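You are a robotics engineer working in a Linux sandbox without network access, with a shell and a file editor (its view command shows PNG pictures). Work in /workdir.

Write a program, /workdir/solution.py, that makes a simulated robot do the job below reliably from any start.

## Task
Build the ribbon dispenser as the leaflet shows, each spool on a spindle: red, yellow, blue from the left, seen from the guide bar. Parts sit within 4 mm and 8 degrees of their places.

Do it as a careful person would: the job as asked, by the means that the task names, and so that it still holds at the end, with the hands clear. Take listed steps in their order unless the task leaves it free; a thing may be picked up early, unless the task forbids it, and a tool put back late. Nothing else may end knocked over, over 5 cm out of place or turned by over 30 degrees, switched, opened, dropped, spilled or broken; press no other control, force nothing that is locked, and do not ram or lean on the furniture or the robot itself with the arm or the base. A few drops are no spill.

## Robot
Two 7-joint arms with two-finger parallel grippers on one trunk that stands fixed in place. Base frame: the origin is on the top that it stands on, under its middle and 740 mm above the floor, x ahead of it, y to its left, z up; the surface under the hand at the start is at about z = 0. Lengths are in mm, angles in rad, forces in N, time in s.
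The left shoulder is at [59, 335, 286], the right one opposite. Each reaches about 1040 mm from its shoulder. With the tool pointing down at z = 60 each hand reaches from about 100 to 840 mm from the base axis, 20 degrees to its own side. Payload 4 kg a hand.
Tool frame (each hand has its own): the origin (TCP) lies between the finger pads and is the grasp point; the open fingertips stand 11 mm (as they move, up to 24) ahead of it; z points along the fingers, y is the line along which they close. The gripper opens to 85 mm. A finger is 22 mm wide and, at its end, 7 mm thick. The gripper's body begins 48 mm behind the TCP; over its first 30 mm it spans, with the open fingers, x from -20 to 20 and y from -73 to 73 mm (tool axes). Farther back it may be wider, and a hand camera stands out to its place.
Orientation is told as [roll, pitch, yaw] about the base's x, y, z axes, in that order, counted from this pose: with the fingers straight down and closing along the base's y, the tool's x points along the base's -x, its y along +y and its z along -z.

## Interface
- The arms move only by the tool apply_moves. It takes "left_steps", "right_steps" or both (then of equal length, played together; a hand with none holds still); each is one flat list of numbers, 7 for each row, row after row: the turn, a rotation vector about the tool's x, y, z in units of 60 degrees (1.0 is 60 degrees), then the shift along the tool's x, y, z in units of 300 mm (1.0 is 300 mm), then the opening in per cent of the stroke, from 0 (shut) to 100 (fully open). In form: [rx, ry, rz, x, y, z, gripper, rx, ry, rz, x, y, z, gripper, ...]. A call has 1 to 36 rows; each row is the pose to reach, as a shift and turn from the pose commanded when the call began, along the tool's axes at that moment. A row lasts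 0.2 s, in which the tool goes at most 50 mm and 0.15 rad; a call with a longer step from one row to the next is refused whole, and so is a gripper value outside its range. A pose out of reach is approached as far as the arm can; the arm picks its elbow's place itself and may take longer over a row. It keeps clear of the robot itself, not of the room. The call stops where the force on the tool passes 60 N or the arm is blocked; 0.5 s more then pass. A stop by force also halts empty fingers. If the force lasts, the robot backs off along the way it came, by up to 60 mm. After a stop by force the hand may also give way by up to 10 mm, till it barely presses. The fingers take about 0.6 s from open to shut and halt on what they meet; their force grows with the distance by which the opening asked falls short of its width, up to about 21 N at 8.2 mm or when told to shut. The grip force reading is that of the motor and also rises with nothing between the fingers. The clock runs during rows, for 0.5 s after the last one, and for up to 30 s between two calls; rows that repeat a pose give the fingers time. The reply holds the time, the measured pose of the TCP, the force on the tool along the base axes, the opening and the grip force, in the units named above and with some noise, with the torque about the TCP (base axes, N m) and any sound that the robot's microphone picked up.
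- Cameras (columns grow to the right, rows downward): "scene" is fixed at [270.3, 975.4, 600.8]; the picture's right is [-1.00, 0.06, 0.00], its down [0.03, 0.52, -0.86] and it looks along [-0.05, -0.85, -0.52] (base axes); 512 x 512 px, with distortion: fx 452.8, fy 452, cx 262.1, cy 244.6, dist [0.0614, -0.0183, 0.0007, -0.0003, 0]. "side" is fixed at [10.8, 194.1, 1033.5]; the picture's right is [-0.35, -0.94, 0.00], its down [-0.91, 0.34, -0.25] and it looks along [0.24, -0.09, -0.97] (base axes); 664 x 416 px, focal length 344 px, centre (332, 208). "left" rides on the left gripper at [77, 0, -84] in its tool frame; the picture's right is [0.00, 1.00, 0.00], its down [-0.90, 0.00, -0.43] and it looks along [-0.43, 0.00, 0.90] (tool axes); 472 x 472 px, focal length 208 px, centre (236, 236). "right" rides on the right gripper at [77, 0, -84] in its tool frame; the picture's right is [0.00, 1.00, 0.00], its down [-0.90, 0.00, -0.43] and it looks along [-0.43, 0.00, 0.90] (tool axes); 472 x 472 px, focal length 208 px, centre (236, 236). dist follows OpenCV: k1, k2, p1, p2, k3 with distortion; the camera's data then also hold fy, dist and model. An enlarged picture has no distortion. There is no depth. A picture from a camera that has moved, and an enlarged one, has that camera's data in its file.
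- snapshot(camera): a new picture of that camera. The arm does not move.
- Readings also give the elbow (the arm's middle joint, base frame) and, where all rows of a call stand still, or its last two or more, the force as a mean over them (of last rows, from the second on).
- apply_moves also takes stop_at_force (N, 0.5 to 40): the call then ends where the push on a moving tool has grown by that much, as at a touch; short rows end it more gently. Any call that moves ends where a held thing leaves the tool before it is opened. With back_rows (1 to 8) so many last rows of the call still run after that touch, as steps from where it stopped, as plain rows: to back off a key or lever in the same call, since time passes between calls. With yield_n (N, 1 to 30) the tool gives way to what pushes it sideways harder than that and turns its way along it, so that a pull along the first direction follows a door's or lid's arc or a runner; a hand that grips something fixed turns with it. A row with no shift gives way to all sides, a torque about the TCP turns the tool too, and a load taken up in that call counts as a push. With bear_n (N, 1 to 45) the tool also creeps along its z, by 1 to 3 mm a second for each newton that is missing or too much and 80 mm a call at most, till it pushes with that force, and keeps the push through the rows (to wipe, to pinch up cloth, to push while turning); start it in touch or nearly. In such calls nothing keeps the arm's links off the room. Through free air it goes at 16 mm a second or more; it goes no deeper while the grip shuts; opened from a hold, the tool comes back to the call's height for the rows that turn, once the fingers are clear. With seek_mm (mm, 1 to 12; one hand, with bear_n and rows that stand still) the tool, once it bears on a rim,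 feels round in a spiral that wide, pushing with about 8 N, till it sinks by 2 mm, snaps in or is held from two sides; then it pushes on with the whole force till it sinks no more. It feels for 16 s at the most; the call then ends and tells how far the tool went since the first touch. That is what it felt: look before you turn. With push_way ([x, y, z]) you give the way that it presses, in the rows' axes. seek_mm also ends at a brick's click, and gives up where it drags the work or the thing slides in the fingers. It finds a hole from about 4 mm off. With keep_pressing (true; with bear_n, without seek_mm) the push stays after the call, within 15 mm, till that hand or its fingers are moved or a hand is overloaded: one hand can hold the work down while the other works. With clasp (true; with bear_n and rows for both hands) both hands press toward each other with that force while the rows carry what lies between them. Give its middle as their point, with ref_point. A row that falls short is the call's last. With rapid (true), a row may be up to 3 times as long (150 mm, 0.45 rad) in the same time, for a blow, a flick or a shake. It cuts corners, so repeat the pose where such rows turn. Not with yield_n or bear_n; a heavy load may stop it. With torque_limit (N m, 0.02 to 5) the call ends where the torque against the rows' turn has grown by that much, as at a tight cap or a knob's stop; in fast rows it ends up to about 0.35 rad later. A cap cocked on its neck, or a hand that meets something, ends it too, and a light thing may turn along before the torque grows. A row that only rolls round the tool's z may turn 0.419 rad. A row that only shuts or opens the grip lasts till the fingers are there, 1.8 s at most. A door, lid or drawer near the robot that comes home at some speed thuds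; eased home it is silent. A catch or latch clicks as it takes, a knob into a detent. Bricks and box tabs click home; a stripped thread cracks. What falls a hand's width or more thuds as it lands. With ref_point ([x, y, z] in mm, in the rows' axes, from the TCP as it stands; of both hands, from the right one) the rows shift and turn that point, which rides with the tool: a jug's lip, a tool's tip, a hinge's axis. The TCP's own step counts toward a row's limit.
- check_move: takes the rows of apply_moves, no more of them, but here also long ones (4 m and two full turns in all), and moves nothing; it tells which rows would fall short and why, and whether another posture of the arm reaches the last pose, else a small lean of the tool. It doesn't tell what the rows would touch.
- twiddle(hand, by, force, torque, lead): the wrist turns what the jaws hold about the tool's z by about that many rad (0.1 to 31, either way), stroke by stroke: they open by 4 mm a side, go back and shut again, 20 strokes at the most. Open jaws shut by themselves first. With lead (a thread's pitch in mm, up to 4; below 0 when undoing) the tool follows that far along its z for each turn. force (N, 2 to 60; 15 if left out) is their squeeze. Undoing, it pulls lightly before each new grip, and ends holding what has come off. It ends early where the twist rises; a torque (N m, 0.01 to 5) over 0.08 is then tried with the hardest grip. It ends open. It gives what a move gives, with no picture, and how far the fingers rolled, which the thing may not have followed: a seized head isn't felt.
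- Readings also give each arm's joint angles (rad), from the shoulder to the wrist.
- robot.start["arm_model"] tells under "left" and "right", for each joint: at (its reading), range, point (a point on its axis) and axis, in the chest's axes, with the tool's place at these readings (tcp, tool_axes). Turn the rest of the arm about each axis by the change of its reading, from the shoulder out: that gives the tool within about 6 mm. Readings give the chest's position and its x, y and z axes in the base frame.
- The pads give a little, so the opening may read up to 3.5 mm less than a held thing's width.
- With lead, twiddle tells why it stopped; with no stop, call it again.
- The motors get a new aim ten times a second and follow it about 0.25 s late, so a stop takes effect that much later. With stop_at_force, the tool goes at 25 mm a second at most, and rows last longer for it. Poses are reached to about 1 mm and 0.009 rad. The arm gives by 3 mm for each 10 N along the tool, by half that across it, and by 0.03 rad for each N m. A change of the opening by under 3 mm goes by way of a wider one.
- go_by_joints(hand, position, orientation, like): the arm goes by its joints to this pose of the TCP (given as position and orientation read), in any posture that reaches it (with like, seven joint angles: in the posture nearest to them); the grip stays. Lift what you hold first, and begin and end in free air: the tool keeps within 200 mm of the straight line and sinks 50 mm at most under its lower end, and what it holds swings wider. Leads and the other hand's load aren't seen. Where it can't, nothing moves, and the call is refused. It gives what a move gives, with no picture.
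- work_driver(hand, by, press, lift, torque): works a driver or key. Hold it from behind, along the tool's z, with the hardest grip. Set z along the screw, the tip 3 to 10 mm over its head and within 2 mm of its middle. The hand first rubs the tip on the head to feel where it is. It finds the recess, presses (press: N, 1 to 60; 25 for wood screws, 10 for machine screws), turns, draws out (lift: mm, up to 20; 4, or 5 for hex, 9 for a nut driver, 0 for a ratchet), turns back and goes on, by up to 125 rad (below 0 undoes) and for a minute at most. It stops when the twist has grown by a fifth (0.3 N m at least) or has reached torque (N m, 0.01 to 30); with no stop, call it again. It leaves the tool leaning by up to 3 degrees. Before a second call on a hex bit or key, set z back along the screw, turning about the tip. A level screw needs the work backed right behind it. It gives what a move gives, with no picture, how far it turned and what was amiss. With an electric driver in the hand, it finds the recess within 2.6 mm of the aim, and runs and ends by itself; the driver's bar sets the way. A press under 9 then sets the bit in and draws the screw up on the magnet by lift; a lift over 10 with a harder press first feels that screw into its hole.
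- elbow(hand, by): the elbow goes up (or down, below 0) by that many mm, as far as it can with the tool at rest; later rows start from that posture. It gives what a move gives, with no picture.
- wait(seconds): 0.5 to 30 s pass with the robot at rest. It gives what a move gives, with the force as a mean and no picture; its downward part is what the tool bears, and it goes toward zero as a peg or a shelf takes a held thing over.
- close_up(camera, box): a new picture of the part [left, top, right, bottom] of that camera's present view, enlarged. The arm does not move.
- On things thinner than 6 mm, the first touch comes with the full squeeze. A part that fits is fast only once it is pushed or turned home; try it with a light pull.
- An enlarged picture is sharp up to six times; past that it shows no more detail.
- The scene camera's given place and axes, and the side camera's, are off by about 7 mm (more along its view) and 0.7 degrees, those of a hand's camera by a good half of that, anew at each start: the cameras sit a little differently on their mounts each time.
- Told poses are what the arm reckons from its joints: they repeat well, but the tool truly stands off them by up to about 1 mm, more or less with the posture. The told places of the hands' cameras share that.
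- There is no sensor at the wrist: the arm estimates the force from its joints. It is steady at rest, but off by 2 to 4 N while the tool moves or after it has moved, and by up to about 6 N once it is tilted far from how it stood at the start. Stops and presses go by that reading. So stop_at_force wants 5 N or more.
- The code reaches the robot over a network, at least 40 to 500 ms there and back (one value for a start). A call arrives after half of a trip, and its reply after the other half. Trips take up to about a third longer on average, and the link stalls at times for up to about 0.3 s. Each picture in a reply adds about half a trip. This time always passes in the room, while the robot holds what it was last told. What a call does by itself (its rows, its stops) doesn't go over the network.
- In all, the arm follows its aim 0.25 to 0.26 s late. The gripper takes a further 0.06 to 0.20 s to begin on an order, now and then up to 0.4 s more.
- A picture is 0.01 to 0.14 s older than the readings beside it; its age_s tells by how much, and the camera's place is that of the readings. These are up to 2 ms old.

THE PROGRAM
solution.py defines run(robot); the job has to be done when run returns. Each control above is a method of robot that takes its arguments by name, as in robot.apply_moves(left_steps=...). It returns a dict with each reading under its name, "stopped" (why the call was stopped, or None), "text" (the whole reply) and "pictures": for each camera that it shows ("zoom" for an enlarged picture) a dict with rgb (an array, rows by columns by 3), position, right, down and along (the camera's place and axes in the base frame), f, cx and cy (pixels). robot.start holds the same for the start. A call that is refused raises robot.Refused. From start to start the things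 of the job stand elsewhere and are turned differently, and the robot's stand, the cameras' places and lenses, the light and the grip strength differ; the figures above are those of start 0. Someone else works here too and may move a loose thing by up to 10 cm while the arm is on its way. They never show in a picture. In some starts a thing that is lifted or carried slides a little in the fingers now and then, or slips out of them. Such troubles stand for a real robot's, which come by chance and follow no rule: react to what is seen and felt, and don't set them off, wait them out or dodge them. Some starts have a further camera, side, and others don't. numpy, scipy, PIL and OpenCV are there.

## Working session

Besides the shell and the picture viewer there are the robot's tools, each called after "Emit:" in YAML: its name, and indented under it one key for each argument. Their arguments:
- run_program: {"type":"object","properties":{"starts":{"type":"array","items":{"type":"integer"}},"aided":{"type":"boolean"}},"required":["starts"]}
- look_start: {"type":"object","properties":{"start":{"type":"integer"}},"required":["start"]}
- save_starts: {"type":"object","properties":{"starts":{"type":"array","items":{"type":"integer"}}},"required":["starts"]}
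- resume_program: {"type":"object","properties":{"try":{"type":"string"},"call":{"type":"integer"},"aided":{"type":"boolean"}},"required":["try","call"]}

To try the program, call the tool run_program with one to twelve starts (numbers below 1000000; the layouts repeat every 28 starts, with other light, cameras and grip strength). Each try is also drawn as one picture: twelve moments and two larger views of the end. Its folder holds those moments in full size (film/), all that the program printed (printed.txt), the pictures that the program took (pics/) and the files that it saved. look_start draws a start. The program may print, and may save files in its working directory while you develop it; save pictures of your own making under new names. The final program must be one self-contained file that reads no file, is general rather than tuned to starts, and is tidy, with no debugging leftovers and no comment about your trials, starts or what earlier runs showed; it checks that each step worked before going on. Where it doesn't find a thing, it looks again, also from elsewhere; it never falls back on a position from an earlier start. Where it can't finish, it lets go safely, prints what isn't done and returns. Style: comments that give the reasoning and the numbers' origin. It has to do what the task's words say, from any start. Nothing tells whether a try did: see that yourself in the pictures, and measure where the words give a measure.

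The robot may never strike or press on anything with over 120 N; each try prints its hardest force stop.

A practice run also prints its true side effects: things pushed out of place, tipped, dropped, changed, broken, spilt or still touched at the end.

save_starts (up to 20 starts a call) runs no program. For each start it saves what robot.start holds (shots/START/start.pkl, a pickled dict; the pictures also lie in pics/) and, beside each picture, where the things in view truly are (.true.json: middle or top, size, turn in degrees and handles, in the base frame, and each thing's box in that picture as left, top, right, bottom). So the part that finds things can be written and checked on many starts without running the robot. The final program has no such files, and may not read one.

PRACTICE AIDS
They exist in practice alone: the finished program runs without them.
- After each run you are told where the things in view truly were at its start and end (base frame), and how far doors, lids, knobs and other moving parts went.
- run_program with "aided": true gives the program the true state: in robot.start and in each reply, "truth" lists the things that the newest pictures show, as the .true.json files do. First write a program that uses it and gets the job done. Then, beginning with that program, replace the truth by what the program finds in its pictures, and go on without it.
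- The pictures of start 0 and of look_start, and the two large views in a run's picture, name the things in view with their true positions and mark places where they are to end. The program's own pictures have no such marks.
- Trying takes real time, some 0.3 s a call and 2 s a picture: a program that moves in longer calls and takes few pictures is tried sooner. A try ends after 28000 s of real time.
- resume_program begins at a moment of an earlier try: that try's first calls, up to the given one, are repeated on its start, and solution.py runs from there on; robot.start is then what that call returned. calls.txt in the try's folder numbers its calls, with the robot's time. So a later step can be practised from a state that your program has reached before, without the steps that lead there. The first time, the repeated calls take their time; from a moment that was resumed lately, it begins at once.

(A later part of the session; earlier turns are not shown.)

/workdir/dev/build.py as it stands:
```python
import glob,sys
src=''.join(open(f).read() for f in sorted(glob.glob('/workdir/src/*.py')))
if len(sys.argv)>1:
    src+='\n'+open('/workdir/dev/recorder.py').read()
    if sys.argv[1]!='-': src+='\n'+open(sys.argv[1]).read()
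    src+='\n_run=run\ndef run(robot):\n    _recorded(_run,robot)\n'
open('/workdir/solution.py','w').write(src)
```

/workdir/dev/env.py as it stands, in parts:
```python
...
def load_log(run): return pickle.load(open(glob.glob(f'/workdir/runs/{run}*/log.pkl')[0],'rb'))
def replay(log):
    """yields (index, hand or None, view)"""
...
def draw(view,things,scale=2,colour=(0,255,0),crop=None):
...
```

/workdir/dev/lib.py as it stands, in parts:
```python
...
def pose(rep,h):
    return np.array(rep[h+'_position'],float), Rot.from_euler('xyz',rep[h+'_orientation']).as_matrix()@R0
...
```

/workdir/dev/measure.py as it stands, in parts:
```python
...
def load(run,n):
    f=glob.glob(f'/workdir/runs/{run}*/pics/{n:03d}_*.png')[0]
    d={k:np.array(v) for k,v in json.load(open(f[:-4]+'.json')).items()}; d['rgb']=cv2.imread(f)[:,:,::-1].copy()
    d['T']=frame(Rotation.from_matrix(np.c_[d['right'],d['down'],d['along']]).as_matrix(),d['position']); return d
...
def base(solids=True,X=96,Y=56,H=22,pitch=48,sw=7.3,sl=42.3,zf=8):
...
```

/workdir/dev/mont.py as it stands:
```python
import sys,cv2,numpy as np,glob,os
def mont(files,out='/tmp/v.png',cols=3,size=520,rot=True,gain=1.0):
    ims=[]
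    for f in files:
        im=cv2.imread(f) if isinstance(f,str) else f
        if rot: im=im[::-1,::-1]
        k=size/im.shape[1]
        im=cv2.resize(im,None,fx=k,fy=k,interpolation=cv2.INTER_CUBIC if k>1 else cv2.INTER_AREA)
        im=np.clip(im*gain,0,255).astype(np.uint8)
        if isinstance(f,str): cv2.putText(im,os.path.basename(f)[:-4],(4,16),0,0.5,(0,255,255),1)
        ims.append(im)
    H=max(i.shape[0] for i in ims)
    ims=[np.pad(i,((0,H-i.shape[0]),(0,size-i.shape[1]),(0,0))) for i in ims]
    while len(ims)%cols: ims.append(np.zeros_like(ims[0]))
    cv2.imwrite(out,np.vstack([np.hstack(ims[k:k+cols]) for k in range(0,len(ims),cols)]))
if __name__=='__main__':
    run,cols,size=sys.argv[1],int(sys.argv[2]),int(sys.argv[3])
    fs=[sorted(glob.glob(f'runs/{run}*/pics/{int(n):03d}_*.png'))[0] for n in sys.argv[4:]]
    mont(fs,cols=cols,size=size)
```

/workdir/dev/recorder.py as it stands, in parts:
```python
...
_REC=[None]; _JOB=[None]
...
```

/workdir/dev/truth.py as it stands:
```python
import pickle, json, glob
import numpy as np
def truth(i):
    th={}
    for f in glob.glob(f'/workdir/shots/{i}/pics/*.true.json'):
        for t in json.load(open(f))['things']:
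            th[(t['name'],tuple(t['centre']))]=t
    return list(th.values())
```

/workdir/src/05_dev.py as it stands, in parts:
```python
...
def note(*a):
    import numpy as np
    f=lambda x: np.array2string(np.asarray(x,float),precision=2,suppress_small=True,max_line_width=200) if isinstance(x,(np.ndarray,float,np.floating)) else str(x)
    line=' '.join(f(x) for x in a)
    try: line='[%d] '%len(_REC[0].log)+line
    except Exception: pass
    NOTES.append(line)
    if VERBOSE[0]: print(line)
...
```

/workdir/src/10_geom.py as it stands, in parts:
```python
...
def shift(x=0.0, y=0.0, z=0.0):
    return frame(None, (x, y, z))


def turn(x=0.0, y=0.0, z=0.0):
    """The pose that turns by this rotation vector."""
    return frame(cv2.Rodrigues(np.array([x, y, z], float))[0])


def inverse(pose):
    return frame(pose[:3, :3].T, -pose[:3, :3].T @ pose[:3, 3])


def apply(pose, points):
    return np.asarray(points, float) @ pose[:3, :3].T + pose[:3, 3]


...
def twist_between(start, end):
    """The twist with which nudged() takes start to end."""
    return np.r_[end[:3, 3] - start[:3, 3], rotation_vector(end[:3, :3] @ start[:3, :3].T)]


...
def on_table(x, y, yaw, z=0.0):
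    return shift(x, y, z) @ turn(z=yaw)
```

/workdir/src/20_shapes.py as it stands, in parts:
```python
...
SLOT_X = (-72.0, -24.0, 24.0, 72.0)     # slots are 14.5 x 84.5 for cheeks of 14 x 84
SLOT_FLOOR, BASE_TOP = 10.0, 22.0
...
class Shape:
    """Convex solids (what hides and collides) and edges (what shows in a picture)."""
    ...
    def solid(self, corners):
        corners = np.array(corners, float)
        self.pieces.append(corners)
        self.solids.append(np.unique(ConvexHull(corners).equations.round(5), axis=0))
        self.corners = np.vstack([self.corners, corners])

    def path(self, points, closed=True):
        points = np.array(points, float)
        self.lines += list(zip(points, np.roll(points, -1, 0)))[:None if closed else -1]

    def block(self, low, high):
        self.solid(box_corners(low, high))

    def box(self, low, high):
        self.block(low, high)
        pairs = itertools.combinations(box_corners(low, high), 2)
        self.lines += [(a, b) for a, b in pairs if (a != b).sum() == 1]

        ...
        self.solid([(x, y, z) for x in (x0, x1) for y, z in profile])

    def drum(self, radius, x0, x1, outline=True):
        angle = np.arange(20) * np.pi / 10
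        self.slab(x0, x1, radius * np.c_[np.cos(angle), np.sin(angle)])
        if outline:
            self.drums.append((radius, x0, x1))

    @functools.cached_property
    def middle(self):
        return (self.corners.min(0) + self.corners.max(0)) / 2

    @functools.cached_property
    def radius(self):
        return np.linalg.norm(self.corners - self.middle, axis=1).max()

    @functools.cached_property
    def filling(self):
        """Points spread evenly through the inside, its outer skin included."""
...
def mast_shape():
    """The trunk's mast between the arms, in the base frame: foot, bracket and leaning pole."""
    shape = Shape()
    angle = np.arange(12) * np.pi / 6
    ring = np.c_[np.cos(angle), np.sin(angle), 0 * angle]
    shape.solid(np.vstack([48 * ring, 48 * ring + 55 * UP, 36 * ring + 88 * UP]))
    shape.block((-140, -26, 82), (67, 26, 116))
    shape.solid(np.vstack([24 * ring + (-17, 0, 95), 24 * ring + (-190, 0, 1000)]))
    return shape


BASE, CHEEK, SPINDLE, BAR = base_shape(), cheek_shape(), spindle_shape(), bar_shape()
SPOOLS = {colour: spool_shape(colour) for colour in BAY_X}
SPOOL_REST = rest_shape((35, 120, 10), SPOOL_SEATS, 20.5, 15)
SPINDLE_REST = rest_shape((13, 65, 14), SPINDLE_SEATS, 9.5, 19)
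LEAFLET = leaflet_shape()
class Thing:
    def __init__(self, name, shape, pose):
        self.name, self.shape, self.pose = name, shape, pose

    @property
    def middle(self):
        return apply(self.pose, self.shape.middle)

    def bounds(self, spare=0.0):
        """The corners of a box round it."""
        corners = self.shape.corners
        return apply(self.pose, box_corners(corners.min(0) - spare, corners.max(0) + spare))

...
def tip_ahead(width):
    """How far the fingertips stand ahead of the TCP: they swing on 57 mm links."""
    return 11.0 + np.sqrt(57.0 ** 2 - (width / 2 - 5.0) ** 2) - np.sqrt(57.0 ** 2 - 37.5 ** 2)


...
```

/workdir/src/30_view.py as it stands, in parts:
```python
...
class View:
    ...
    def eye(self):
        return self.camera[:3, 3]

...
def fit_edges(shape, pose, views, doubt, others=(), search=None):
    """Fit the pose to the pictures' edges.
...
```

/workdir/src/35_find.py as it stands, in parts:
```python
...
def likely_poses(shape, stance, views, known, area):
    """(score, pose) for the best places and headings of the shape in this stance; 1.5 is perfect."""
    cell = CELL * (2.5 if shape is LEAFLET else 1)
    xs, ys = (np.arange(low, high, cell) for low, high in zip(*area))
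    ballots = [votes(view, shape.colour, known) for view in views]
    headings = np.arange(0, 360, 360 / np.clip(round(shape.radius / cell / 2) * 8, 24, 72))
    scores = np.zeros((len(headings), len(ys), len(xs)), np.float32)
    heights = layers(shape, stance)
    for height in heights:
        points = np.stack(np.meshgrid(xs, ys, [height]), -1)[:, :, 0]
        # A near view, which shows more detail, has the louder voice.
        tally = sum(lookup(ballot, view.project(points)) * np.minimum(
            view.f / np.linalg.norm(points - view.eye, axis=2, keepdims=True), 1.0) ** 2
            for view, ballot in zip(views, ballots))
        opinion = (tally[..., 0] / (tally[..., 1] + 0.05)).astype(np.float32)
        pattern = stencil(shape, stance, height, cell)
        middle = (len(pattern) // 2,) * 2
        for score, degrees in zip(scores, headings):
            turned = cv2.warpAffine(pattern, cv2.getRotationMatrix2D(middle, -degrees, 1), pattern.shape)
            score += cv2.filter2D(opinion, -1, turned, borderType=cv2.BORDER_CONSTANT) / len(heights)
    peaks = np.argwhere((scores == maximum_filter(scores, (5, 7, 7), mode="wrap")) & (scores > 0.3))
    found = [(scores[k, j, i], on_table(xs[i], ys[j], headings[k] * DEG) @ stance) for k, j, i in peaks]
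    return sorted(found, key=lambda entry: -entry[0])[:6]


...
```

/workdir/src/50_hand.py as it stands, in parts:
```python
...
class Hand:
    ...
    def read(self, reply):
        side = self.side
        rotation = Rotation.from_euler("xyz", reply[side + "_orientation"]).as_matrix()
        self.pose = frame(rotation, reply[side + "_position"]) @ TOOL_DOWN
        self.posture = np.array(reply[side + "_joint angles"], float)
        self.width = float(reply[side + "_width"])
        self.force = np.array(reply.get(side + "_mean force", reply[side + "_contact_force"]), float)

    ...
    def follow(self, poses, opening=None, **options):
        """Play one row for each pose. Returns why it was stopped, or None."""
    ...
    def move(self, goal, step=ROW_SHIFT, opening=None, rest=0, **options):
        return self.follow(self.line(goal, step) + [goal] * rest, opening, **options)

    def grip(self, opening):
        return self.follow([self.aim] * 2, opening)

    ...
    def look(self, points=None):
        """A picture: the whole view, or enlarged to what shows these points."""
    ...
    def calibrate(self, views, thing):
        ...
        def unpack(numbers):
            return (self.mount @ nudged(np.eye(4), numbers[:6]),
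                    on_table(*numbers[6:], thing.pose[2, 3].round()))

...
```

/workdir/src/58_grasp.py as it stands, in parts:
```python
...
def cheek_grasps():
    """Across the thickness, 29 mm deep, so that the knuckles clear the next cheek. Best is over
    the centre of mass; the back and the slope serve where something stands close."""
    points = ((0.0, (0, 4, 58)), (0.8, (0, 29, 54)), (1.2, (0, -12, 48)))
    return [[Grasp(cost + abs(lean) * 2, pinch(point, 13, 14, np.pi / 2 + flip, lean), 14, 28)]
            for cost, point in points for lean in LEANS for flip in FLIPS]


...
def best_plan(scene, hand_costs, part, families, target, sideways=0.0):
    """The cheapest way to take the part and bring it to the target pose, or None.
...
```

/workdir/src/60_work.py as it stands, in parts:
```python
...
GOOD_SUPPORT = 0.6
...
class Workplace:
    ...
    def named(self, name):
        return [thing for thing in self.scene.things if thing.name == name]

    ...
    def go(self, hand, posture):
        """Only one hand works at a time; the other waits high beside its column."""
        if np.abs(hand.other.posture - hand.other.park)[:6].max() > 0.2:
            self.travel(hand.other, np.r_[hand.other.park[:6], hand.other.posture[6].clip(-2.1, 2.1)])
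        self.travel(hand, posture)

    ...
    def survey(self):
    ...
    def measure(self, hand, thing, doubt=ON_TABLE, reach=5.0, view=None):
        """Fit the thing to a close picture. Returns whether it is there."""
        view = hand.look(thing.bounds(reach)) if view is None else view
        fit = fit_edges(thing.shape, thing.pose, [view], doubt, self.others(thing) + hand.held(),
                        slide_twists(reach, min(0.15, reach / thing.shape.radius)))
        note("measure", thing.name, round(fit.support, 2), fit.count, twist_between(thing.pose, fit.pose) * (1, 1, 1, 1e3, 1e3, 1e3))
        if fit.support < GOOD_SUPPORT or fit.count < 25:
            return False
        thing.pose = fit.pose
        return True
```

Emit:
run_program:
  starts: [0,205]

```text
start 0: the program ran to its end; ended at 155 s after 88 calls; force stops 0; side effects: none; picture: runs/010_start0/film.png
truly, at the start (base frame, mm): dispenser base middle [359.0, 312.0, 11.0], turned -42.0 degrees; dispenser cheek middle [216.0, 195.0, 37.0], turned -146.0 degrees; dispenser cheek middle [123.0, 62.0, 37.0], turned 58.0 degrees; dispenser cheek middle [87.0, 186.0, 37.0], turned -104.0 degrees; dispenser cheek middle [84.0, -106.0, 37.0], turned -103.0 degrees; spool spindle middle [235.0, -71.0, 20.0], turned 135.0 degrees; red ribbon spool middle [525.0, 353.0, 38.0], turned 132.0 degrees; spool spindle middle [266.0, -102.0, 20.0], turned -44.0 degrees; yellow ribbon spool middle [584.0, 288.0, 38.0], turned 132.0 degrees; spool spindle middle [299.0, -134.0, 20.0], turned 136.0 degrees; blue ribbon spool middle [465.0, 417.0, 38.0], turned 132.0 degrees; guide bar middle [356.0, 78.0, 10.0], turned 74.0 degrees; leaflet middle [556.0, 25.0, 133.0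], turned -131.0 degrees; spindle rest middle [267.0, -102.0, 10.0], turned -135.0 degrees; spool rest middle [523.0, 354.0, 8.0], turned -138.0 degrees
truly, at the end (base frame, mm): dispenser base middle [359.0, 312.0, 11.0], turned -42.0 degrees; dispenser cheek middle [216.0, 195.0, 37.0], turned -146.0 degrees; dispenser cheek middle [123.0, 62.0, 37.0], turned 58.0 degrees; dispenser cheek middle [87.0, 186.0, 37.0], turned -104.0 degrees; dispenser cheek middle [84.0, -106.0, 37.0], turned -103.0 degrees; spool spindle middle [235.0, -71.0, 20.0], turned 135.0 degrees; red ribbon spool middle [525.0, 353.0, 38.0], turned 132.0 degrees; spool spindle middle [266.0, -102.0, 20.0], turned -44.0 degrees; yellow ribbon spool middle [584.0, 288.0, 38.0], turned 132.0 degrees; spool spindle middle [299.0, -134.0, 20.0], turned 136.0 degrees; blue ribbon spool middle [465.0, 417.0, 38.0], turned 132.0 degrees; guide bar middle [356.0, 78.0, 10.0], turned 74.0 degrees; leaflet middle [556.0, 25.0, 133.0], turned -131.0 degrees; spindle rest middle [267.0, -102.0, 10.0], turned -135.0 degrees; spool rest middle [523.0, 354.0, 8.0], turned -138.0 degrees
real s 211 cpu 22

start 205: the program ran to its end; ended at 161 s after 88 calls; force stops 0; side effects: none; picture: runs/010_start205/film.png
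truly, at the start (base frame, mm): dispenser base middle [231.0, 242.0, 11.0], turned 42.0 degrees; dispenser cheek middle [198.0, 6.0, 37.0], turned -79.0 degrees; dispenser cheek middle [306.0, 17.0, 37.0], turned 73.0 degrees; dispenser cheek middle [281.0, -98.0, 37.0], turned -91.0 degrees; dispenser cheek middle [165.0, -93.0, 37.0], turned -106.0 degrees; spool spindle middle [327.0, -44.0, 20.0], turned -175.0 degrees; red ribbon spool middle [289.0, 406.0, 38.0], turned -180.0 degrees; spool spindle middle [370.0, -40.0, 20.0], turned 7.0 degrees; yellow ribbon spool middle [377.0, 406.0, 38.0], turned -180.0 degrees; spool spindle middle [416.0, -35.0, 20.0], turned -173.0 degrees; blue ribbon spool middle [201.0, 405.0, 38.0], turned -180.0 degrees; guide bar middle [430.0, 123.0, 10.0], turned 94.0 degrees; spindle rest middle [371.0, -40.0, 10.0], turned -84.0 degrees; ribbon carton middle [610.0, 650.0, 40.0], turned -87.0 degrees; leaflet middle [577.0, 265.0, 133.0], turned -88.0 degrees; spool rest middle [287.0, 406.0, 8.0], turned -90.0 degrees
truly, at the end (base frame, mm): dispenser base middle [231.0, 242.0, 11.0], turned 42.0 degrees; dispenser cheek middle [198.0, 6.0, 37.0], turned -79.0 degrees; dispenser cheek middle [306.0, 17.0, 37.0], turned 73.0 degrees; dispenser cheek middle [281.0, -98.0, 37.0], turned -91.0 degrees; dispenser cheek middle [165.0, -93.0, 37.0], turned -106.0 degrees; spool spindle middle [327.0, -44.0, 20.0], turned -175.0 degrees; red ribbon spool middle [289.0, 406.0, 38.0], turned -180.0 degrees; spool spindle middle [370.0, -40.0, 20.0], turned 7.0 degrees; yellow ribbon spool middle [377.0, 406.0, 38.0], turned -180.0 degrees; spool spindle middle [416.0, -35.0, 20.0], turned -173.0 degrees; blue ribbon spool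 middle [201.0, 405.0, 38.0], turned -180.0 degrees; guide bar middle [430.0, 123.0, 10.0], turned 94.0 degrees; leaflet middle [577.0, 265.0, 133.0], turned -88.0 degrees; spindle rest middle [371.0, -40.0, 10.0], turned -84.0 degrees; spool rest middle [287.0, 406.0, 8.0], turned -90.0 degrees; bow carton middle [610.0, -230.0, 55.0], turned -98.0 degrees
real s 219 cpu 23
```

```bash
cd /workdir && grep -v "^\[[0-9]*\] leg" runs/010_start0/notes.txt; echo; grep -v "^\[[0-9]*\] leg" runs/010_start205/notes.txt | cut -c1-130; grep leg runs/010_start205/notes.txt | head -12
```

```text
[15] find leaflet [ 561.31   31.89 -131.09] [(0.81, 0.87, 545), (0.71, 0.54, 452), (0.65, 0.6, 348)]
[15] find base [358.95 309.63 -42.16] [(1.13, 0.95, 1284), (1.13, 0.95, 1295), (0.46, 0.53, 1346)]
[15] park left 45
[15] park right -20
[26] calibrate left 9 [ 3.57 -1.36  4.13] [  1.85 -12.08   0.18] 1.7
[26] base [358.88 311.67  -1.  ] -42.38
[37] calibrate right 9 [-0.58 -2.24 -2.32] [-2.55  1.29  5.92] 1.31
[37] base [358.85 311.64  -1.  ] -42.32
[37] find red spool [524.26 352.17  42.28] [(0.68, 0.87, 1253), (0.68, 0.87, 1258)]
[37] find yellow spool [ 583.46  287.47 -136.9 ] [(0.7, 0.93, 968), (0.7, 0.93, 968)]
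[37] find blue spool [ 465.1   417.08 -137.28] [(0.54, 0.86, 1334), (0.54, 0.86, 1341)]
[37] find spool rest [522.7  353.69  42.45] [(0.99, 0.93, 2260), (0.99, 0.93, 2260), (0.81, 0.81, 2121)]
[37] find spindle rest [ 266.68 -102.11   44.8 ] [(1.06, 0.89, 530), (1.06, 0.89, 530)]
[37] find bar [ 355.25   77.87 -105.92] [(1.09, 0.97, 1036), (1.09, 0.97, 1036)]
[37] find cheek [ 216.26  195.3  -145.72] [(1.16, 0.94, 1183), (1.13, 0.93, 404), (1.06, 0.61, 413)]
[37] find cheek [122.57  62.5   58.16] [(1.13, 0.93, 404), (0.88, 0.95, 117), (0.82, 0.92, 483)]
[37] find cheek [  87.02  186.49 -104.08] [(0.88, 0.95, 117), (0.82, 0.92, 483), (0.93, 0.56, 139)]
[37] find cheek [  83.99 -106.48 -103.53] [(0.88, 0.95, 117), (0.93, 0.56, 139), (0.92, 0.55, 145)]

[15] find leaflet [577.8  261.61 -88.8 ] [(0.85, 0.61, 617)]
[15] find base [241.3  242.58  41.9 ] [(1.1, 0.84, 1079), (1.1, 0.84, 1079), (0.62, 0.45, 306)]
[15] park left 45
[15] park right -20
[26] calibrate left 9 [ 2.74  1.66 -1.17] [-4.97  1.76  1.32] 1.37
[26] base [230.43 242.14   0.  ] 42.08
[37] calibrate right 9 [ 1.15 -2.83  0.69] [12.52  7.9  -6.85] 1.57
[37] base [231.21 242.33   0.  ] 42.16
[37] find red spool [ 289.48  406.9  -130.91] [(0.57, 0.66, 1325), (0.57, 0.64, 1319)]
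[37] find yellow spool [376.89 406.29  90.75] [(0.61, 0.9, 1276), (0.61, 0.9, 1270)]
[37] find blue spool [201.11 405.33 -89.4 ] [(0.33, 0.89, 1281), (0.33, 0.89, 1283), (0.33, 0.66, 1240)]
[37] find spool rest [286.87 405.9   90.36] [(1.02, 0.91, 2350), (1.02, 0.91, 2350), (0.85, 0.65, 2629)]
[37] find spindle rest [371.01 -39.26  95.65] [(0.89, 0.82, 1129), (0.89, 0.81, 1129), (0.79, 0.4, 692)]
[37] find bar [429.75 123.69 -86.17] [(1.17, 0.97, 977), (1.16, 0.97, 977), (0.74, 0.64, 388)]
[37] find cheek [306.48  18.04  72.79] [(1.17, 0.92, 919), (1.12, 0.89, 483), (1.11, 0.9, 902)]
[37] find cheek [198.5    6.47 -78.52] [(1.12, 0.9, 902), (1.12, 0.89, 483), (1.01, 0.89, 314)]
[37] find cheek [281.55 -97.41 -91.42] [(1.12, 0.89, 483), (1.01, 0.9, 312), (1.0, 0.59, 477)]
[37] find cheek [ 165.9   -92.55 -106.54] [(1.01, 0.9, 312), (0.81, 0.54, 363), (0.66, 0.11, 141)]
[16] leg right [ 0.35 -0.1   0.    0.82  0.    1.95  2.1 ] 0. None
[17] leg left [ 0.52 -0.01  0.    2.18  0.    0.97  2.1 ] 0.25 None
[27] leg left [-0.79 -0.1   0.    0.82  0.    1.95 -2.1 ] 0.09 None
[28] leg right [ 1.28  0.76 -0.    1.01  0.    1.37  2.1 ] 0.05 None
[38] leg right [ 1.22  1.04 -0.    0.69  0.    1.41  2.1 ] 0.01 None
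[48] leg right [ 1.05  0.27 -0.    1.71  0.    1.17  2.1 ] 0.02 None
[49] leg right [ 1.21  0.17 -0.    2.06  0.    0.92  2.1 ] 0.01 None
[59] leg right [ 0.35 -0.1   0.    0.82  0.    1.95  2.1 ] 0.04 None
[60] leg left [-0.28  0.13  0.    2.23  0.    0.78 -2.1 ] 0.02 None
[70] leg left [0.87 0.54 0.   1.59 0.   1.01 2.1 ] 0.07 None
[80] leg left [ 0.51  0.42  0.    1.8   0.    0.92 -2.1 ] 0.02 None
```

```bash
cd /workdir && cat >> dev/env.py <<'E'
SHAPES={'base':BASE,'cheek':CHEEK,'spindle':SPINDLE,'bar':BAR,'leaflet':LEAFLET,'spool rest':SPOOL_REST,'spindle rest':SPINDLE_REST,**{c+' spool':s for c,s in SPOOLS.items()}}
def load_run(run):
    log=load_log(run); st=pickle.load(open(glob.glob(f'/workdir/runs/{run}*/state.pkl')[0],'rb'))
    H,views=replay(log); views=[v for v in views if v.side in H]
    for v in views: v.camera=v.tool@st['mounts'][v.side]
    return log,st,H,views,[Thing(n,SHAPES[n],p) for n,p in st['things'] if n in SHAPES]
E
cat > /tmp/c.py <<'E'
exec(open('/workdir/dev/env.py').read())
ims=[]
for run in('010_start0','010_start205'):
    log,st,H,views,T=load_run(run); base=[t for t in T if t.name=='base'][0]; base.pose[2,3]=0
    for v in views:
        if v.index>48 or v.f<220: continue
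        f=fit_edges(BASE,base.pose,[v],(8,8,8,.04,.04,.04)); f=fit_edges(BASE,f.pose,[v],(8,8,8,.04,.04,.04))
        g=fit_edges(BASE,f.pose*[1,1,1,1],[v],(8,8,8,.04,.04,.04))
        e=twist_between(v.tool@H[v.side].mount,v.told)
        print(v.index,v.side,'f%.0f'%v.f,'%.2f'%f.support,f.count,twist_between(base.pose,f.pose)*(1,1,1,1e3,1e3,1e3),'sd',np.sqrt(np.diag(f.variance))*(1,1,1,1e3,1e3,1e3),'told',e*(1,1,1,1e3,1e3,1e3))
    if run=='010_start0':
        M=Shape(); M.box((-140,-26,82),(67,26,116)); a=np.arange(24)*np.pi/12; M.path(np.c_[48*np.cos(a),48*np.sin(a),0*a]);M.path(np.c_[48*np.cos(a),48*np.sin(a),0*a+55])
        for v in views:
            if v.f>220 and v.index>48:
                v.blockers=v.blockers[:1]
                ims.append(draw(v,T+[Thing('m',M,np.eye(4))],1))
mont(ims,cols=4,size=440,rot=False)
E
python3 /tmp/c.py
```

```text
19 left f493 0.93 793 [-0.    0.07 -1.06  0.79  0.21 -1.62] sd [0.05 0.05 0.11 2.51 2.34 0.77] told [ 0.05 -1.52  0.    0.25  0.16 -0.44]
22 left f459 0.99 704 [-0.03  0.13 -1.08  0.04  2.44 -0.3 ] sd [0.07 0.05 0.15 2.87 3.17 0.75] told [ 2.75 -1.5   0.   -1.01  1.05 -1.71]
25 left f463 0.96 719 [ 0.1  -0.07 -1.03 -1.15  0.66 -0.97] sd [0.05 0.07 0.15 3.48 3.02 0.79] told [ 1.43  0.88  0.15  0.78  0.42 -1.11]
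30 right f467 0.92 753 [-0.03 -0.08 -1.31 -0.11 -0.5  -0.65] sd [0.05 0.05 0.13 2.39 2.49 0.8 ] told [-0.08 -0.25  0.15  1.09  1.33 -0.55]
33 right f488 0.97 751 [-0.06 -0.05 -0.82 -0.06  0.02  1.1 ] sd [0.04 0.08 0.17 2.46 2.01 0.81] told [ 0.46 -1.72  0.2   0.31  1.75 -1.83]
36 right f467 0.95 753 [ 0.1   0.11 -0.82  1.69 -0.85 -0.06] sd [0.05 0.05 0.13 2.37 2.41 0.8 ] told [-0.08 -0.09 -0.03  0.38  1.88 -0.67]
40 right f369 0.94 724 [-0.4  -0.12 -1.3  -0.51 -1.78 -0.95] sd [0.06 0.05 0.11 1.69 1.97 0.79] told [ 0.27 -0.09  0.1   0.52  1.54 -0.51]
43 right f366 0.94 719 [-0.25 -0.15 -0.64  2.04 -1.45  0.79] sd [0.05 0.06 0.1  2.01 1.65 0.82] told [ 1.06 -1.36 -0.05 -1.13  2.25 -1.43]
46 right f369 0.95 715 [-0.05  0.28 -0.73  1.47 -1.75 -0.5 ] sd [0.06 0.05 0.1  1.65 1.88 0.82] told [-0.18 -0.47  0.15  0.36  1.52 -0.59]
19 left f465 1.00 736 [-1.01 -0.01 -0.1   3.8   2.43 -1.54] sd [0.04 0.07 0.14 3.13 2.6  0.72] told [-0.23 -0.52 -0.35 -1.17 -0.67 -0.72]
22 left f516 0.99 769 [-0.6  -0.05  0.08  0.57  1.18 -1.87] sd [0.07 0.06 0.14 1.87 2.11 0.91] told [ 1.17 -2.04 -0.9  -0.85 -0.91 -0.46]
25 left f418 0.97 681 [-0.83 -0.3  -0.16  1.11  3.21 -0.69] sd [0.07 0.06 0.17 4.06 3.79 0.82] told [ 1.32  0.16 -0.25  1.29 -2.53 -1.46]
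30 right f456 0.97 700 [-0.05  0.17  0.2  -0.43 -1.04  0.17] sd [0.08 0.05 0.16 2.96 3.27 0.78] told [ 0.03 -0.29 -0.    0.19  0.1  -0.44]
33 right f465 0.94 771 [-0.11  0.07 -0.28 -0.95  0.6  -1.08] sd [0.05 0.07 0.14 3.05 2.83 0.94] told [ 0.58 -1.19  0.3  -2.14 -1.84  0.71]
36 right f539 0.99 832 [ 0.14 -0.13  0.15  0.33 -0.22  0.69] sd [0.05 0.05 0.12 2.67 2.51 0.61] told [-0.29 -0.54 -0.27 -1.87 -0.09 -0.81]
40 right f306 0.99 708 [ 0.17  0.22  0.24  1.61  1.78 -0.2 ] sd [0.04 0.05 0.1  2.06 1.99 0.73] told [-0.14 -0.13 -0.   -1.   -0.11  0.24]
43 right f300 0.99 665 [ 0.6   0.11 -0.32 -0.96  0.55  0.25] sd [0.05 0.04 0.1  1.97 2.04 0.8 ] told [-0.32 -1.31  0.4  -1.85 -1.29 -0.46]
46 right f337 1.00 734 [ 0.32 -0.4  -0.04  0.11  1.81 -0.38] sd [0.03 0.04 0.08 1.97 2.12 0.64] told [-0.21 -0.41 -0.02 -0.66  0.7   0.07]
```

View /tmp/v.png

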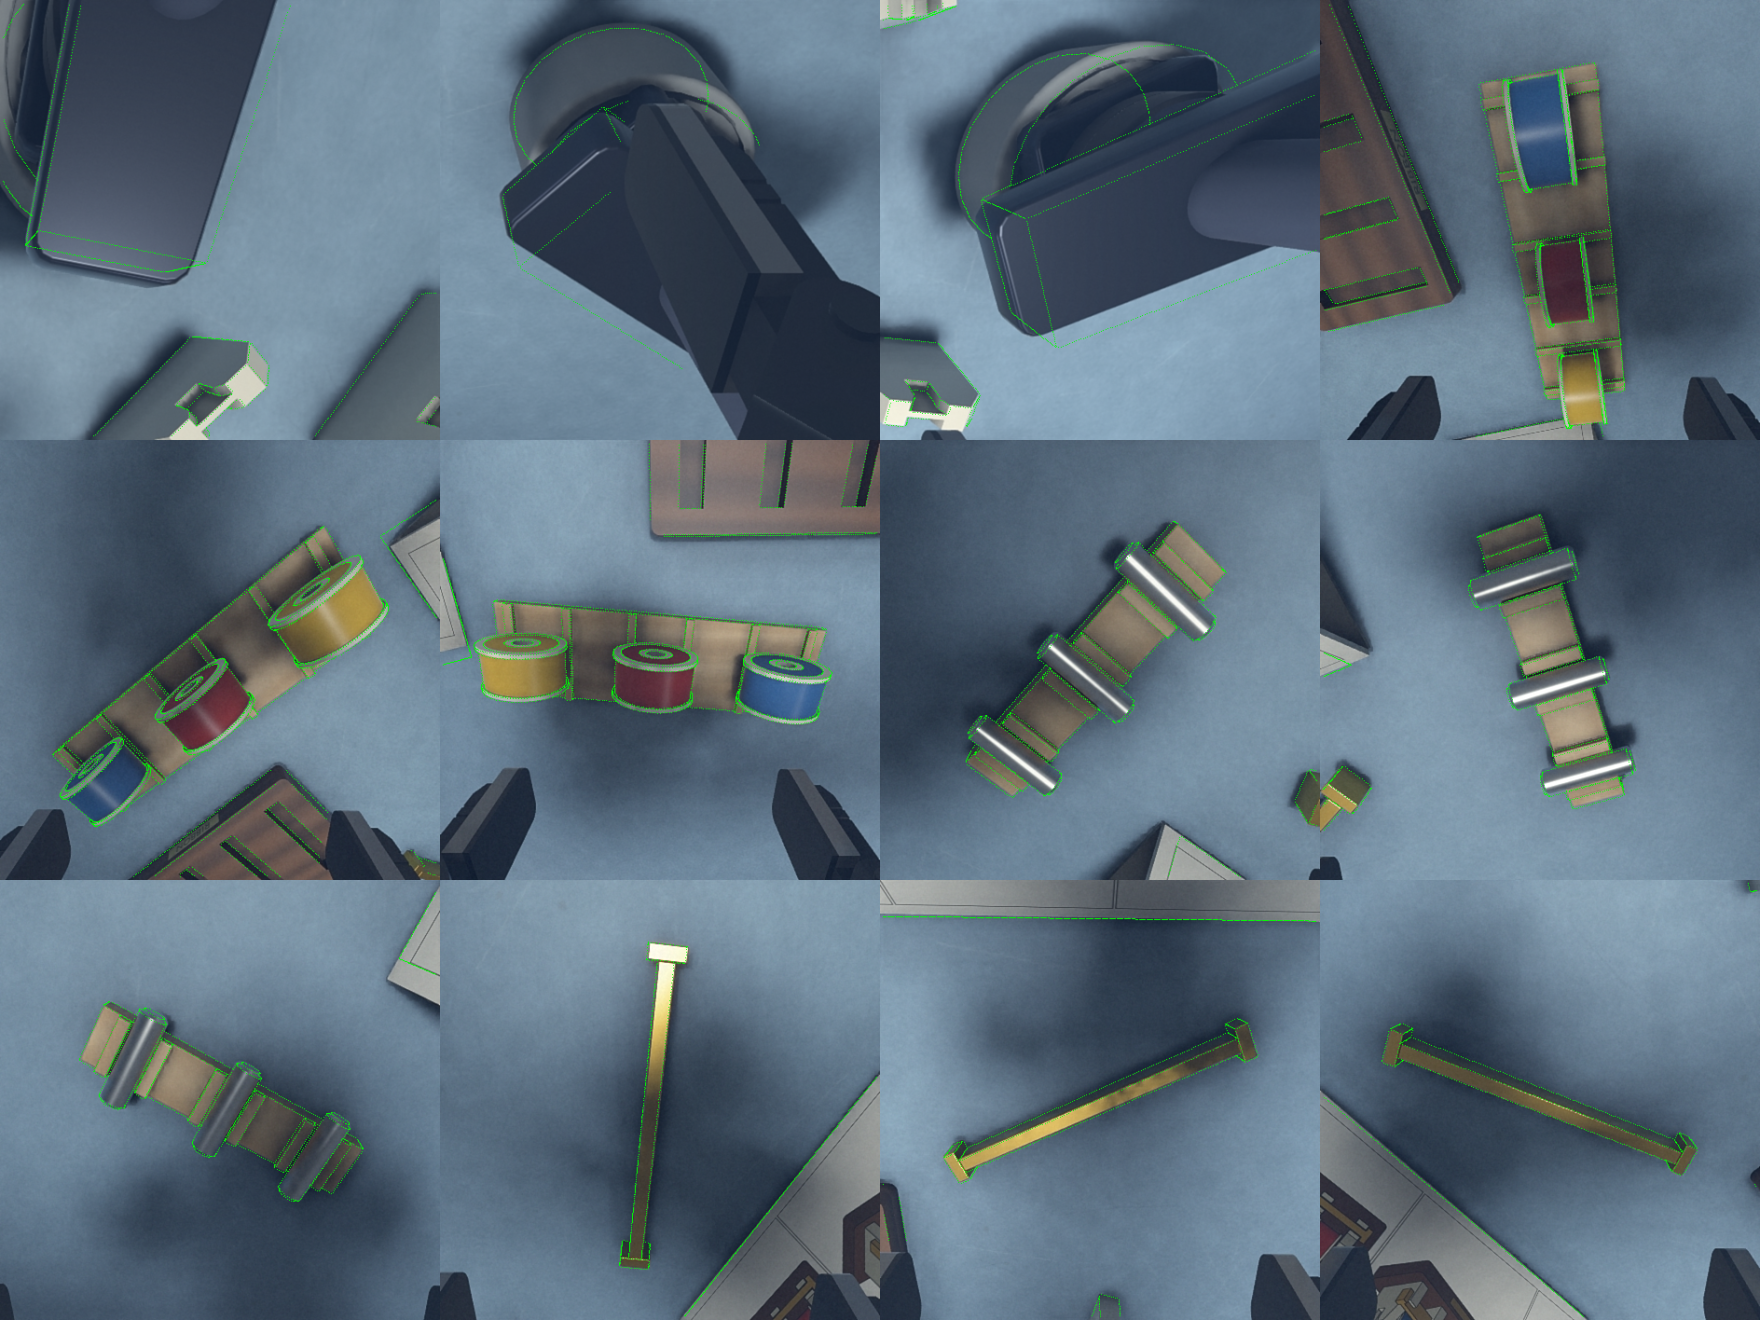

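```bash
cd /workdir && python3 - <<'E'
s=open('src/20_shapes.py').read()
s=s.replace("shape.block((-140, -26, 82), (67, 26, 116))","shape.block((-140, -24, 80), (73, 24, 114))")
s=s.replace('''    @functools.cached_property
    def middle(self):
        return (self.corners''','''    def joined(self, other, pose):
        """This shape with the solids and straight edges of another one added."""
        both = Shape(self.colour)
        for corners in self.pieces + [apply(pose, corners) for corners in other.pieces]:
            both.solid(corners)
        both.lines = self.lines + [tuple(apply(pose, line)) for line in other.lines]
        return both

    @functools.cached_property
    def middle(self):
        return (self.corners''')
s=s.replace('''        self.name, self.shape, self.pose = name, shape, pose
''','''        self.name, self.shape, self.pose = name, shape, pose
        self.riders = []        # things that lie on it or in it

    def move_to(self, pose):
        for rider in self.riders:
            rider.move_to(pose @ inverse(self.pose) @ rider.pose)
        self.pose = pose
''')
open('src/20_shapes.py','w').write(s)
s=open('src/50_hand.py').read()
s=s.replace("on_table(*numbers[6:], thing.pose[2, 3].round()))","on_table(*numbers[6:]))")
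open('src/50_hand.py','w').write(s)
s=open('src/35_find.py').read()
s=s.replace('''    return sorted(found, key=lambda entry: -entry[0])[:6]
''','''    found = sorted(found, key=lambda entry: -entry[0])[:6]
    if found and shape in SPOOLS.values():      # a blob of ribbon hardly tells which way it faces
        found = found[:2] + [(found[0][0], found[0][1] @ turn(*(stance[2, :3] * k * np.pi / 8))) for k in range(1, 8)]
    return found
''')
open('src/35_find.py','w').write(s)
s=open('src/60_work.py').read()
s=s.replace("        thing.pose = fit.pose\n        return True\n",'''        thing.move_to(fit.pose)
        return True

    def measure_load(self, hand, view):
        """Fit the load to the picture. It may have slid or turned between the pads, but not across them."""
        held = hand.held()[0]
        x, y, z = hand.pose[:3, :3].T
        none, lever = np.zeros(3), held.pose[:3, 3] - apply(hand.pose, (0, 0, tip_ahead(hand.width) - 10))
        along_x, along_y, along_z = (np.r_[axis, none] for axis in (x, y, z))
        about_x, about_y, about_z = (np.r_[np.cross(axis, lever), axis] for axis in (x, y, z))
        doubt = np.array([3 * along_x, 0.7 * along_y, 3 * along_z, 0.01 * about_x, 0.08 * about_y, 0.01 * about_z])
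        fit = fit_edges(held.shape, held.pose, [view], doubt, self.scene.things,
                        [5 * along_x, 5 * along_z, 0.14 * about_y, 1.0 * along_y])
        change = twist_between(hand.load.pose, inverse(hand.pose) @ fit.pose)
        note("load", held.name, round(fit.support, 2), fit.count, change * (1, 1, 1, 1e3, 1e3, 1e3), np.sqrt(np.diag(fit.variance)) * (1, 1, 1, 1e3, 1e3, 1e3))
        if fit.support < GOOD_SUPPORT or fit.count < 25:
            return False
        hand.load.pose = inverse(hand.pose) @ fit.pose
        return True
''')
open('src/60_work.py','w').write(s)
E
cat > /tmp/t.py <<'E'
def take(w,plan):
    hand,part,grasp,way=plan.hand,plan.part,plan.grasp,plan.pick
    w.go(hand,way.empty_posture)
    for corner in way.empty[::-1]:
        hand.move(shift(*corner)@part.pose@grasp.tool,opening=grasp.opening,rest=2)
        assert w.measure(hand,part)
    at=part.pose@grasp.tool
    note('down',hand.move(at,stop_at_force=12),twist_between(at,hand.pose))
    hand.grip(0); note('width',hand.width,hand.force)
    w.scene.things.remove(part)
    hand.load=Thing(part.name,part.shape,inverse(hand.pose)@part.pose)
    for corner in way.loaded: note('lift',hand.move(shift(*corner)@at,20),hand.force)
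def rel(hand,target): return twist_between(np.eye(4),inverse(target)@hand.pose@hand.load.pose)*(1,1,1,1e3,1e3,1e3)
def run(robot):
    w=Workplace(robot); w.survey(); base=w.named('base')[0]
    for k,x in enumerate(SLOT_X):
        seat=shift(x,0,SLOT_FLOOR)
        plans=[best_plan(w.scene,[(h,0) for h in w.hands],c,cheek_grasps(),base.pose@seat) for c in w.named('cheek')]
        plan=min([p for p in plans if p],key=lambda p:p.cost); hand=plan.hand
        note('plan',hand.side,plan.cost,plan.grasp.tool[2,2])
        take(w,plan)
        w.go(hand,plan.place.loaded_posture)
        def goal(T): return base.pose@seat@T@inverse(hand.load.pose)
        for up in (70,20):
            hand.move(goal(shift(z=up)),20,rest=2)
            view=hand.look(np.vstack([hand.held()[0].bounds(5),base.bounds()]))
            w.measure_load(hand,view); w.measure(hand,base,(3,3,1,.004,.004,.03),view=view)
        hand.move(goal(shift(z=14)),rest=2); note('over',rel(hand,base.pose@seat),hand.force)
        off=(0,0,0.6,-0.6)[k]
        why=hand.move(goal(shift(off,0,-1)),1,stop_at_force=8); note('direct',why,rel(hand,base.pose@seat),hand.force)
        if rel(hand,base.pose@seat)[2]>3:
            down=(hand.aim[:3,:3].T@(0,0,-1)).tolist()
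            why=hand.follow([hand.aim]*2,bear_n=12,seek_mm=2,push_way=down); note('seek',why,rel(hand,base.pose@seat),hand.force,_REC[0].log[-1][2]['text'][:400])
            hand.aim=hand.pose
        hand.grip(24); part=hand.held()[0]; hand.load=None
        at=hand.aim
        for corner in plan.place.empty: hand.move(shift(*corner)@at,20)
        hand.move(hand.aim,rest=1)
        view=hand.look(base.bounds(20)); w.scene.things.append(part); w.measure(hand,base,(3,3,1,.004,.004,.03),view=view); w.measure(hand,part,(2,2,5,.05,.05,.05),view=view)
        note('result',twist_between(np.eye(4),inverse(base.pose@seat)@part.pose)*(1,1,1,1e3,1e3,1e3))
        w.scene.things.remove(part); base.shape=base.shape.joined(CHEEK,seat)
E
python3 dev/build.py /tmp/t.py
```

```text
(no output)
```

Emit:
run_program:
  starts: [0]

```text
start 0: the program ran to its end; ended at 263 s after 125 calls; force stops 0; side effects: none; picture: runs/011_start0/film.png
truly, at the start (base frame, mm): dispenser base middle [359.0, 312.0, 11.0], turned -42.0 degrees; dispenser cheek middle [216.0, 195.0, 37.0], turned -146.0 degrees; dispenser cheek middle [123.0, 62.0, 37.0], turned 58.0 degrees; dispenser cheek middle [87.0, 186.0, 37.0], turned -104.0 degrees; dispenser cheek middle [84.0, -106.0, 37.0], turned -103.0 degrees; spool spindle middle [235.0, -71.0, 20.0], turned 135.0 degrees; red ribbon spool middle [525.0, 353.0, 38.0], turned 132.0 degrees; spool spindle middle [266.0, -102.0, 20.0], turned -44.0 degrees; yellow ribbon spool middle [584.0, 288.0, 38.0], turned 132.0 degrees; spool spindle middle [299.0, -134.0, 20.0], turned 136.0 degrees; blue ribbon spool middle [465.0, 417.0, 38.0], turned 132.0 degrees; guide bar middle [356.0, 78.0, 10.0], turned 74.0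 degrees; leaflet middle [556.0, 25.0, 133.0], turned -131.0 degrees; spindle rest middle [267.0, -102.0, 10.0], turned -135.0 degrees; spool rest middle [523.0, 354.0, 8.0], turned -138.0 degrees
truly, at the end (base frame, mm): dispenser base middle [359.0, 312.0, 11.0], turned -42.0 degrees; dispenser cheek middle [377.0, 295.0, 47.0], turned -42.0 degrees; dispenser cheek middle [342.0, 328.0, 47.0], turned -42.0 degrees; dispenser cheek middle [412.0, 263.0, 47.0], turned -43.0 degrees; dispenser cheek middle [306.0, 360.0, 47.0], turned -42.0 degrees; spool spindle middle [235.0, -71.0, 20.0], turned 135.0 degrees; red ribbon spool middle [525.0, 353.0, 38.0], turned 132.0 degrees; spool spindle middle [266.0, -102.0, 20.0], turned -44.0 degrees; yellow ribbon spool middle [584.0, 288.0, 38.0], turned 132.0 degrees; spool spindle middle [299.0, -134.0, 20.0], turned 136.0 degrees; blue ribbon spool middle [465.0, 417.0, 38.0], turned 132.0 degrees; guide bar middle [356.0, 78.0, 10.0], turned 74.0 degrees; spool rest middle [523.0, 354.0, 8.0], turned -138.0 degrees; leaflet middle [556.0, 25.0, 133.0], turned -131.0 degrees
real s 370 cpu 38
```

```bash
cd /workdir && grep -v "^\[[0-9]*\] \(leg\|find\|park\)" runs/011_start0/notes.txt | cut -c1-420
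```

```text
[26] calibrate left 9 [ 3.56 -0.66  3.25] [  2.7  -12.16   0.52] 1.52
[26] base [358.79 311.66   0.  ] -42.41
[37] calibrate right 9 [-0.94 -1.64 -3.29] [-2.05  2.26  3.9 ] 2.21
[37] base [358.53 311.62   0.  ] -42.23
[37] plan left 0. -1.
[42] measure cheek 0.87 446 [-0.87  0.94  0.38 -0.12 -0.32 -0.76]
[44] measure cheek 0.9 412 [0.03 0.06 0.05 0.69 1.31 0.28]
[45] down None [ 0.18  0.04 -0.51  0.   -0.    0.  ]
[46] width 14.1 [0.3  0.02 0.78]
[47] lift None [-0.3  0.8 -1.7]
[48] lift None [-0.7  1.  -1.3]
[51] load cheek 0.91 290 [ 0.09  0.06  0.38  3.02  2.54 -0.26] [0.16 0.15 0.1  2.52 2.64 2.06]
[51] measure base 0.99 728 [ 0.08 -0.15 -0.15 -1.45  0.44 -4.41]
[53] load cheek 0.92 228 [-0.22  0.09  0.09 -1.51 -2.23 -0.76] [0.2  0.19 0.13 3.21 3.38 2.7 ]
[53] measure base 0.94 725 [0.11 0.09 0.19 0.67 0.18 0.65]
[54] over [-0.05 -0.3  13.77 -0.57 -1.58  3.63] [-2.21  0.8  -0.15]
[55] direct None [ 0.1  -0.01  0.17 -0.57 -1.58  3.63] [-1.8  0.8  4.1]
[60] measure base 0.98 596 [ 0.02 -0.16 -0.25 -0.41 -0.95  0.49]
[60] measure cheek 0.91 187 [ 0.1  -0.11  1.72  4.33  0.16 -1.12]
[60] result [0.06 0.19 0.9  2.18 2.43 2.02]
[60] plan left 0.42 -0.99
[63] measure cheek 0.93 459 [ 0.75  0.34  0.64  0.35 -0.14 -2.86]
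[65] measure cheek 0.9 461 [-0.1  -0.1   0.1   0.34 -0.04 -0.02]
[66] down None [-0.57  0.57 -0.45  0.    0.    0.01]
[67] width 14.1 [-0.92  0.6  -0.07]
[68] lift None [-2.7  0.4 -1.8]
[69] lift None [-0.8  0.5  0. ]
[72] load cheek 0.97 230 [-0.14 -0.    0.34  0.04  5.21  0.38] [0.21 0.18 0.13 3.04 3.34 2.95]
[72] measure base 0.96 781 [ 0.26  0.35  0.17  1.34  3.01 -0.48]
[74] load cheek 0.97 172 [-0.05  0.   -0.04 -0.24 -1.47  0.54] [0.28 0.26 0.22 4.38 4.56 3.91]
[74] measure base 0.95 673 [ 0.07  0.02 -0.1   1.11  0.73  0.53]
[75] over [-0.44  0.37 13.75  2.46  2.43  0.83] [0.07 0.1  0.2 ]
[76] direct None [-0.13 -0.05  0.35  0.46  2.43  0.82] [-0.3  0.2  4.6]
[81] measure base 0.95 584 [-0.17  0.03  0.06  0.07  0.52 -0.21]
[81] measure cheek 0.96 148 [ -0.37  -0.62   0.95 -16.85  10.91  -3.41]
[81] result [  0.08  -0.89   0.03 -19.02  -1.31  -2.47]
[81] plan right 0.42 -0.99
[85] measure cheek 0.93 503 [ 0.74 -0.99  0.37 -2.55 -1.4   2.08]
[87] measure cheek 0.91 405 [-0.28 -0.06  0.01 -1.16  0.41 -0.33]
[88] down None [-0.32 -0.32 -0.34 -0.    0.   -0.  ]
[89] width 14.1 [ 0.78 -0.1   0.91]
[90] lift None [ 0.2  1.  -1.3]
[91] lift None [ 0.5  0.1 -1.5]
[94] load cheek 0.95 182 [ 0.44  0.15 -0.1   9.45  3.59  0.86] [0.16 0.17 0.19 2.08 2.12 1.4 ]
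[94] measure base 0.93 928 [ 0.28 -0.2   0.13 -1.69 -1.    2.76]
[96] load cheek 0.97 127 [ 0.18 -0.08 -0.04  1.4   1.78  0.23] [0.25 0.27 0.3  3.32 3.41 2.42]
[96] measure base 0.9 740 [ 0.21 -0.03  0.01  0.65 -0.56  1.49]
[97] over [-0.06  0.61 14.17  2.22 -0.36  1.44] [ 0.95  0.18 -0.45]
[98] direct None [ 0.29  0.33  0.57  4.22 -1.36  0.34] [-0.6 -0.5  2.7]
[103] measure base 0.92 730 [ 0.21 -0.   -0.09 -1.02 -0.4  -1.74]
[103] measure cheek 0.95 161 [ 0.69  0.92  2.13 -0.63 -3.62 -1.11]
[103] result [ 0.35  0.43  1.47  6.67 -3.47  0.97]
[103] plan left 2.33 -0.88
[108] measure cheek 0.98 398 [ 0.85 -0.11  0.66 -2.17 -1.7   3.4 ]
[110] measure cheek 0.96 327 [ 0.05  0.22  0.01  1.09  0.47 -1.13]
[111] down None [-0.01 -0.24 -0.19 -0.   -0.   -0.  ]
[112] width 14.1 [-1.44 -0.52 -1.2 ]
[113] lift None [-1.9 -1.5 -4.3]
[114] lift None [-0.4  0.3 -3.1]
[117] load cheek 1. 146 [ 0.34  0.23 -0.39 -0.78  1.61  0.26] [0.19 0.18 0.12 2.1  2.16 3.29]
[117] measure base 0.96 1113 [-0.27  0.49 -0.02  2.78 -1.23 -3.24]
[119] load cheek 0.97 141 [-0.    0.05 -0.14 -0.35 -1.45  0.23] [0.2  0.19 0.12 2.23 2.31 3.54]
[119] measure base 0.94 798 [ 0.03 -0.48 -0.09 -2.36  0.68 -1.02]
[120] over [-0.12 -0.02 14.08 -0.78 -3.27  4.11] [-0.75  1.17 -2.42]
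[121] direct None [-0.09  0.28  0.56  1.22 -3.27  5.1 ] [-1.9 -0.5  2.4]
[126] measure base 0.95 792 [ 0.06  0.14  0.04  0.25 -1.13  0.57]
[126] measure cheek 0.96 134 [ 0.29 -0.18  1.85 -1.06 -2.66  1.84]
[126] result [ 0.15  0.23  0.72  1.29 -5.28 -2.63]
```

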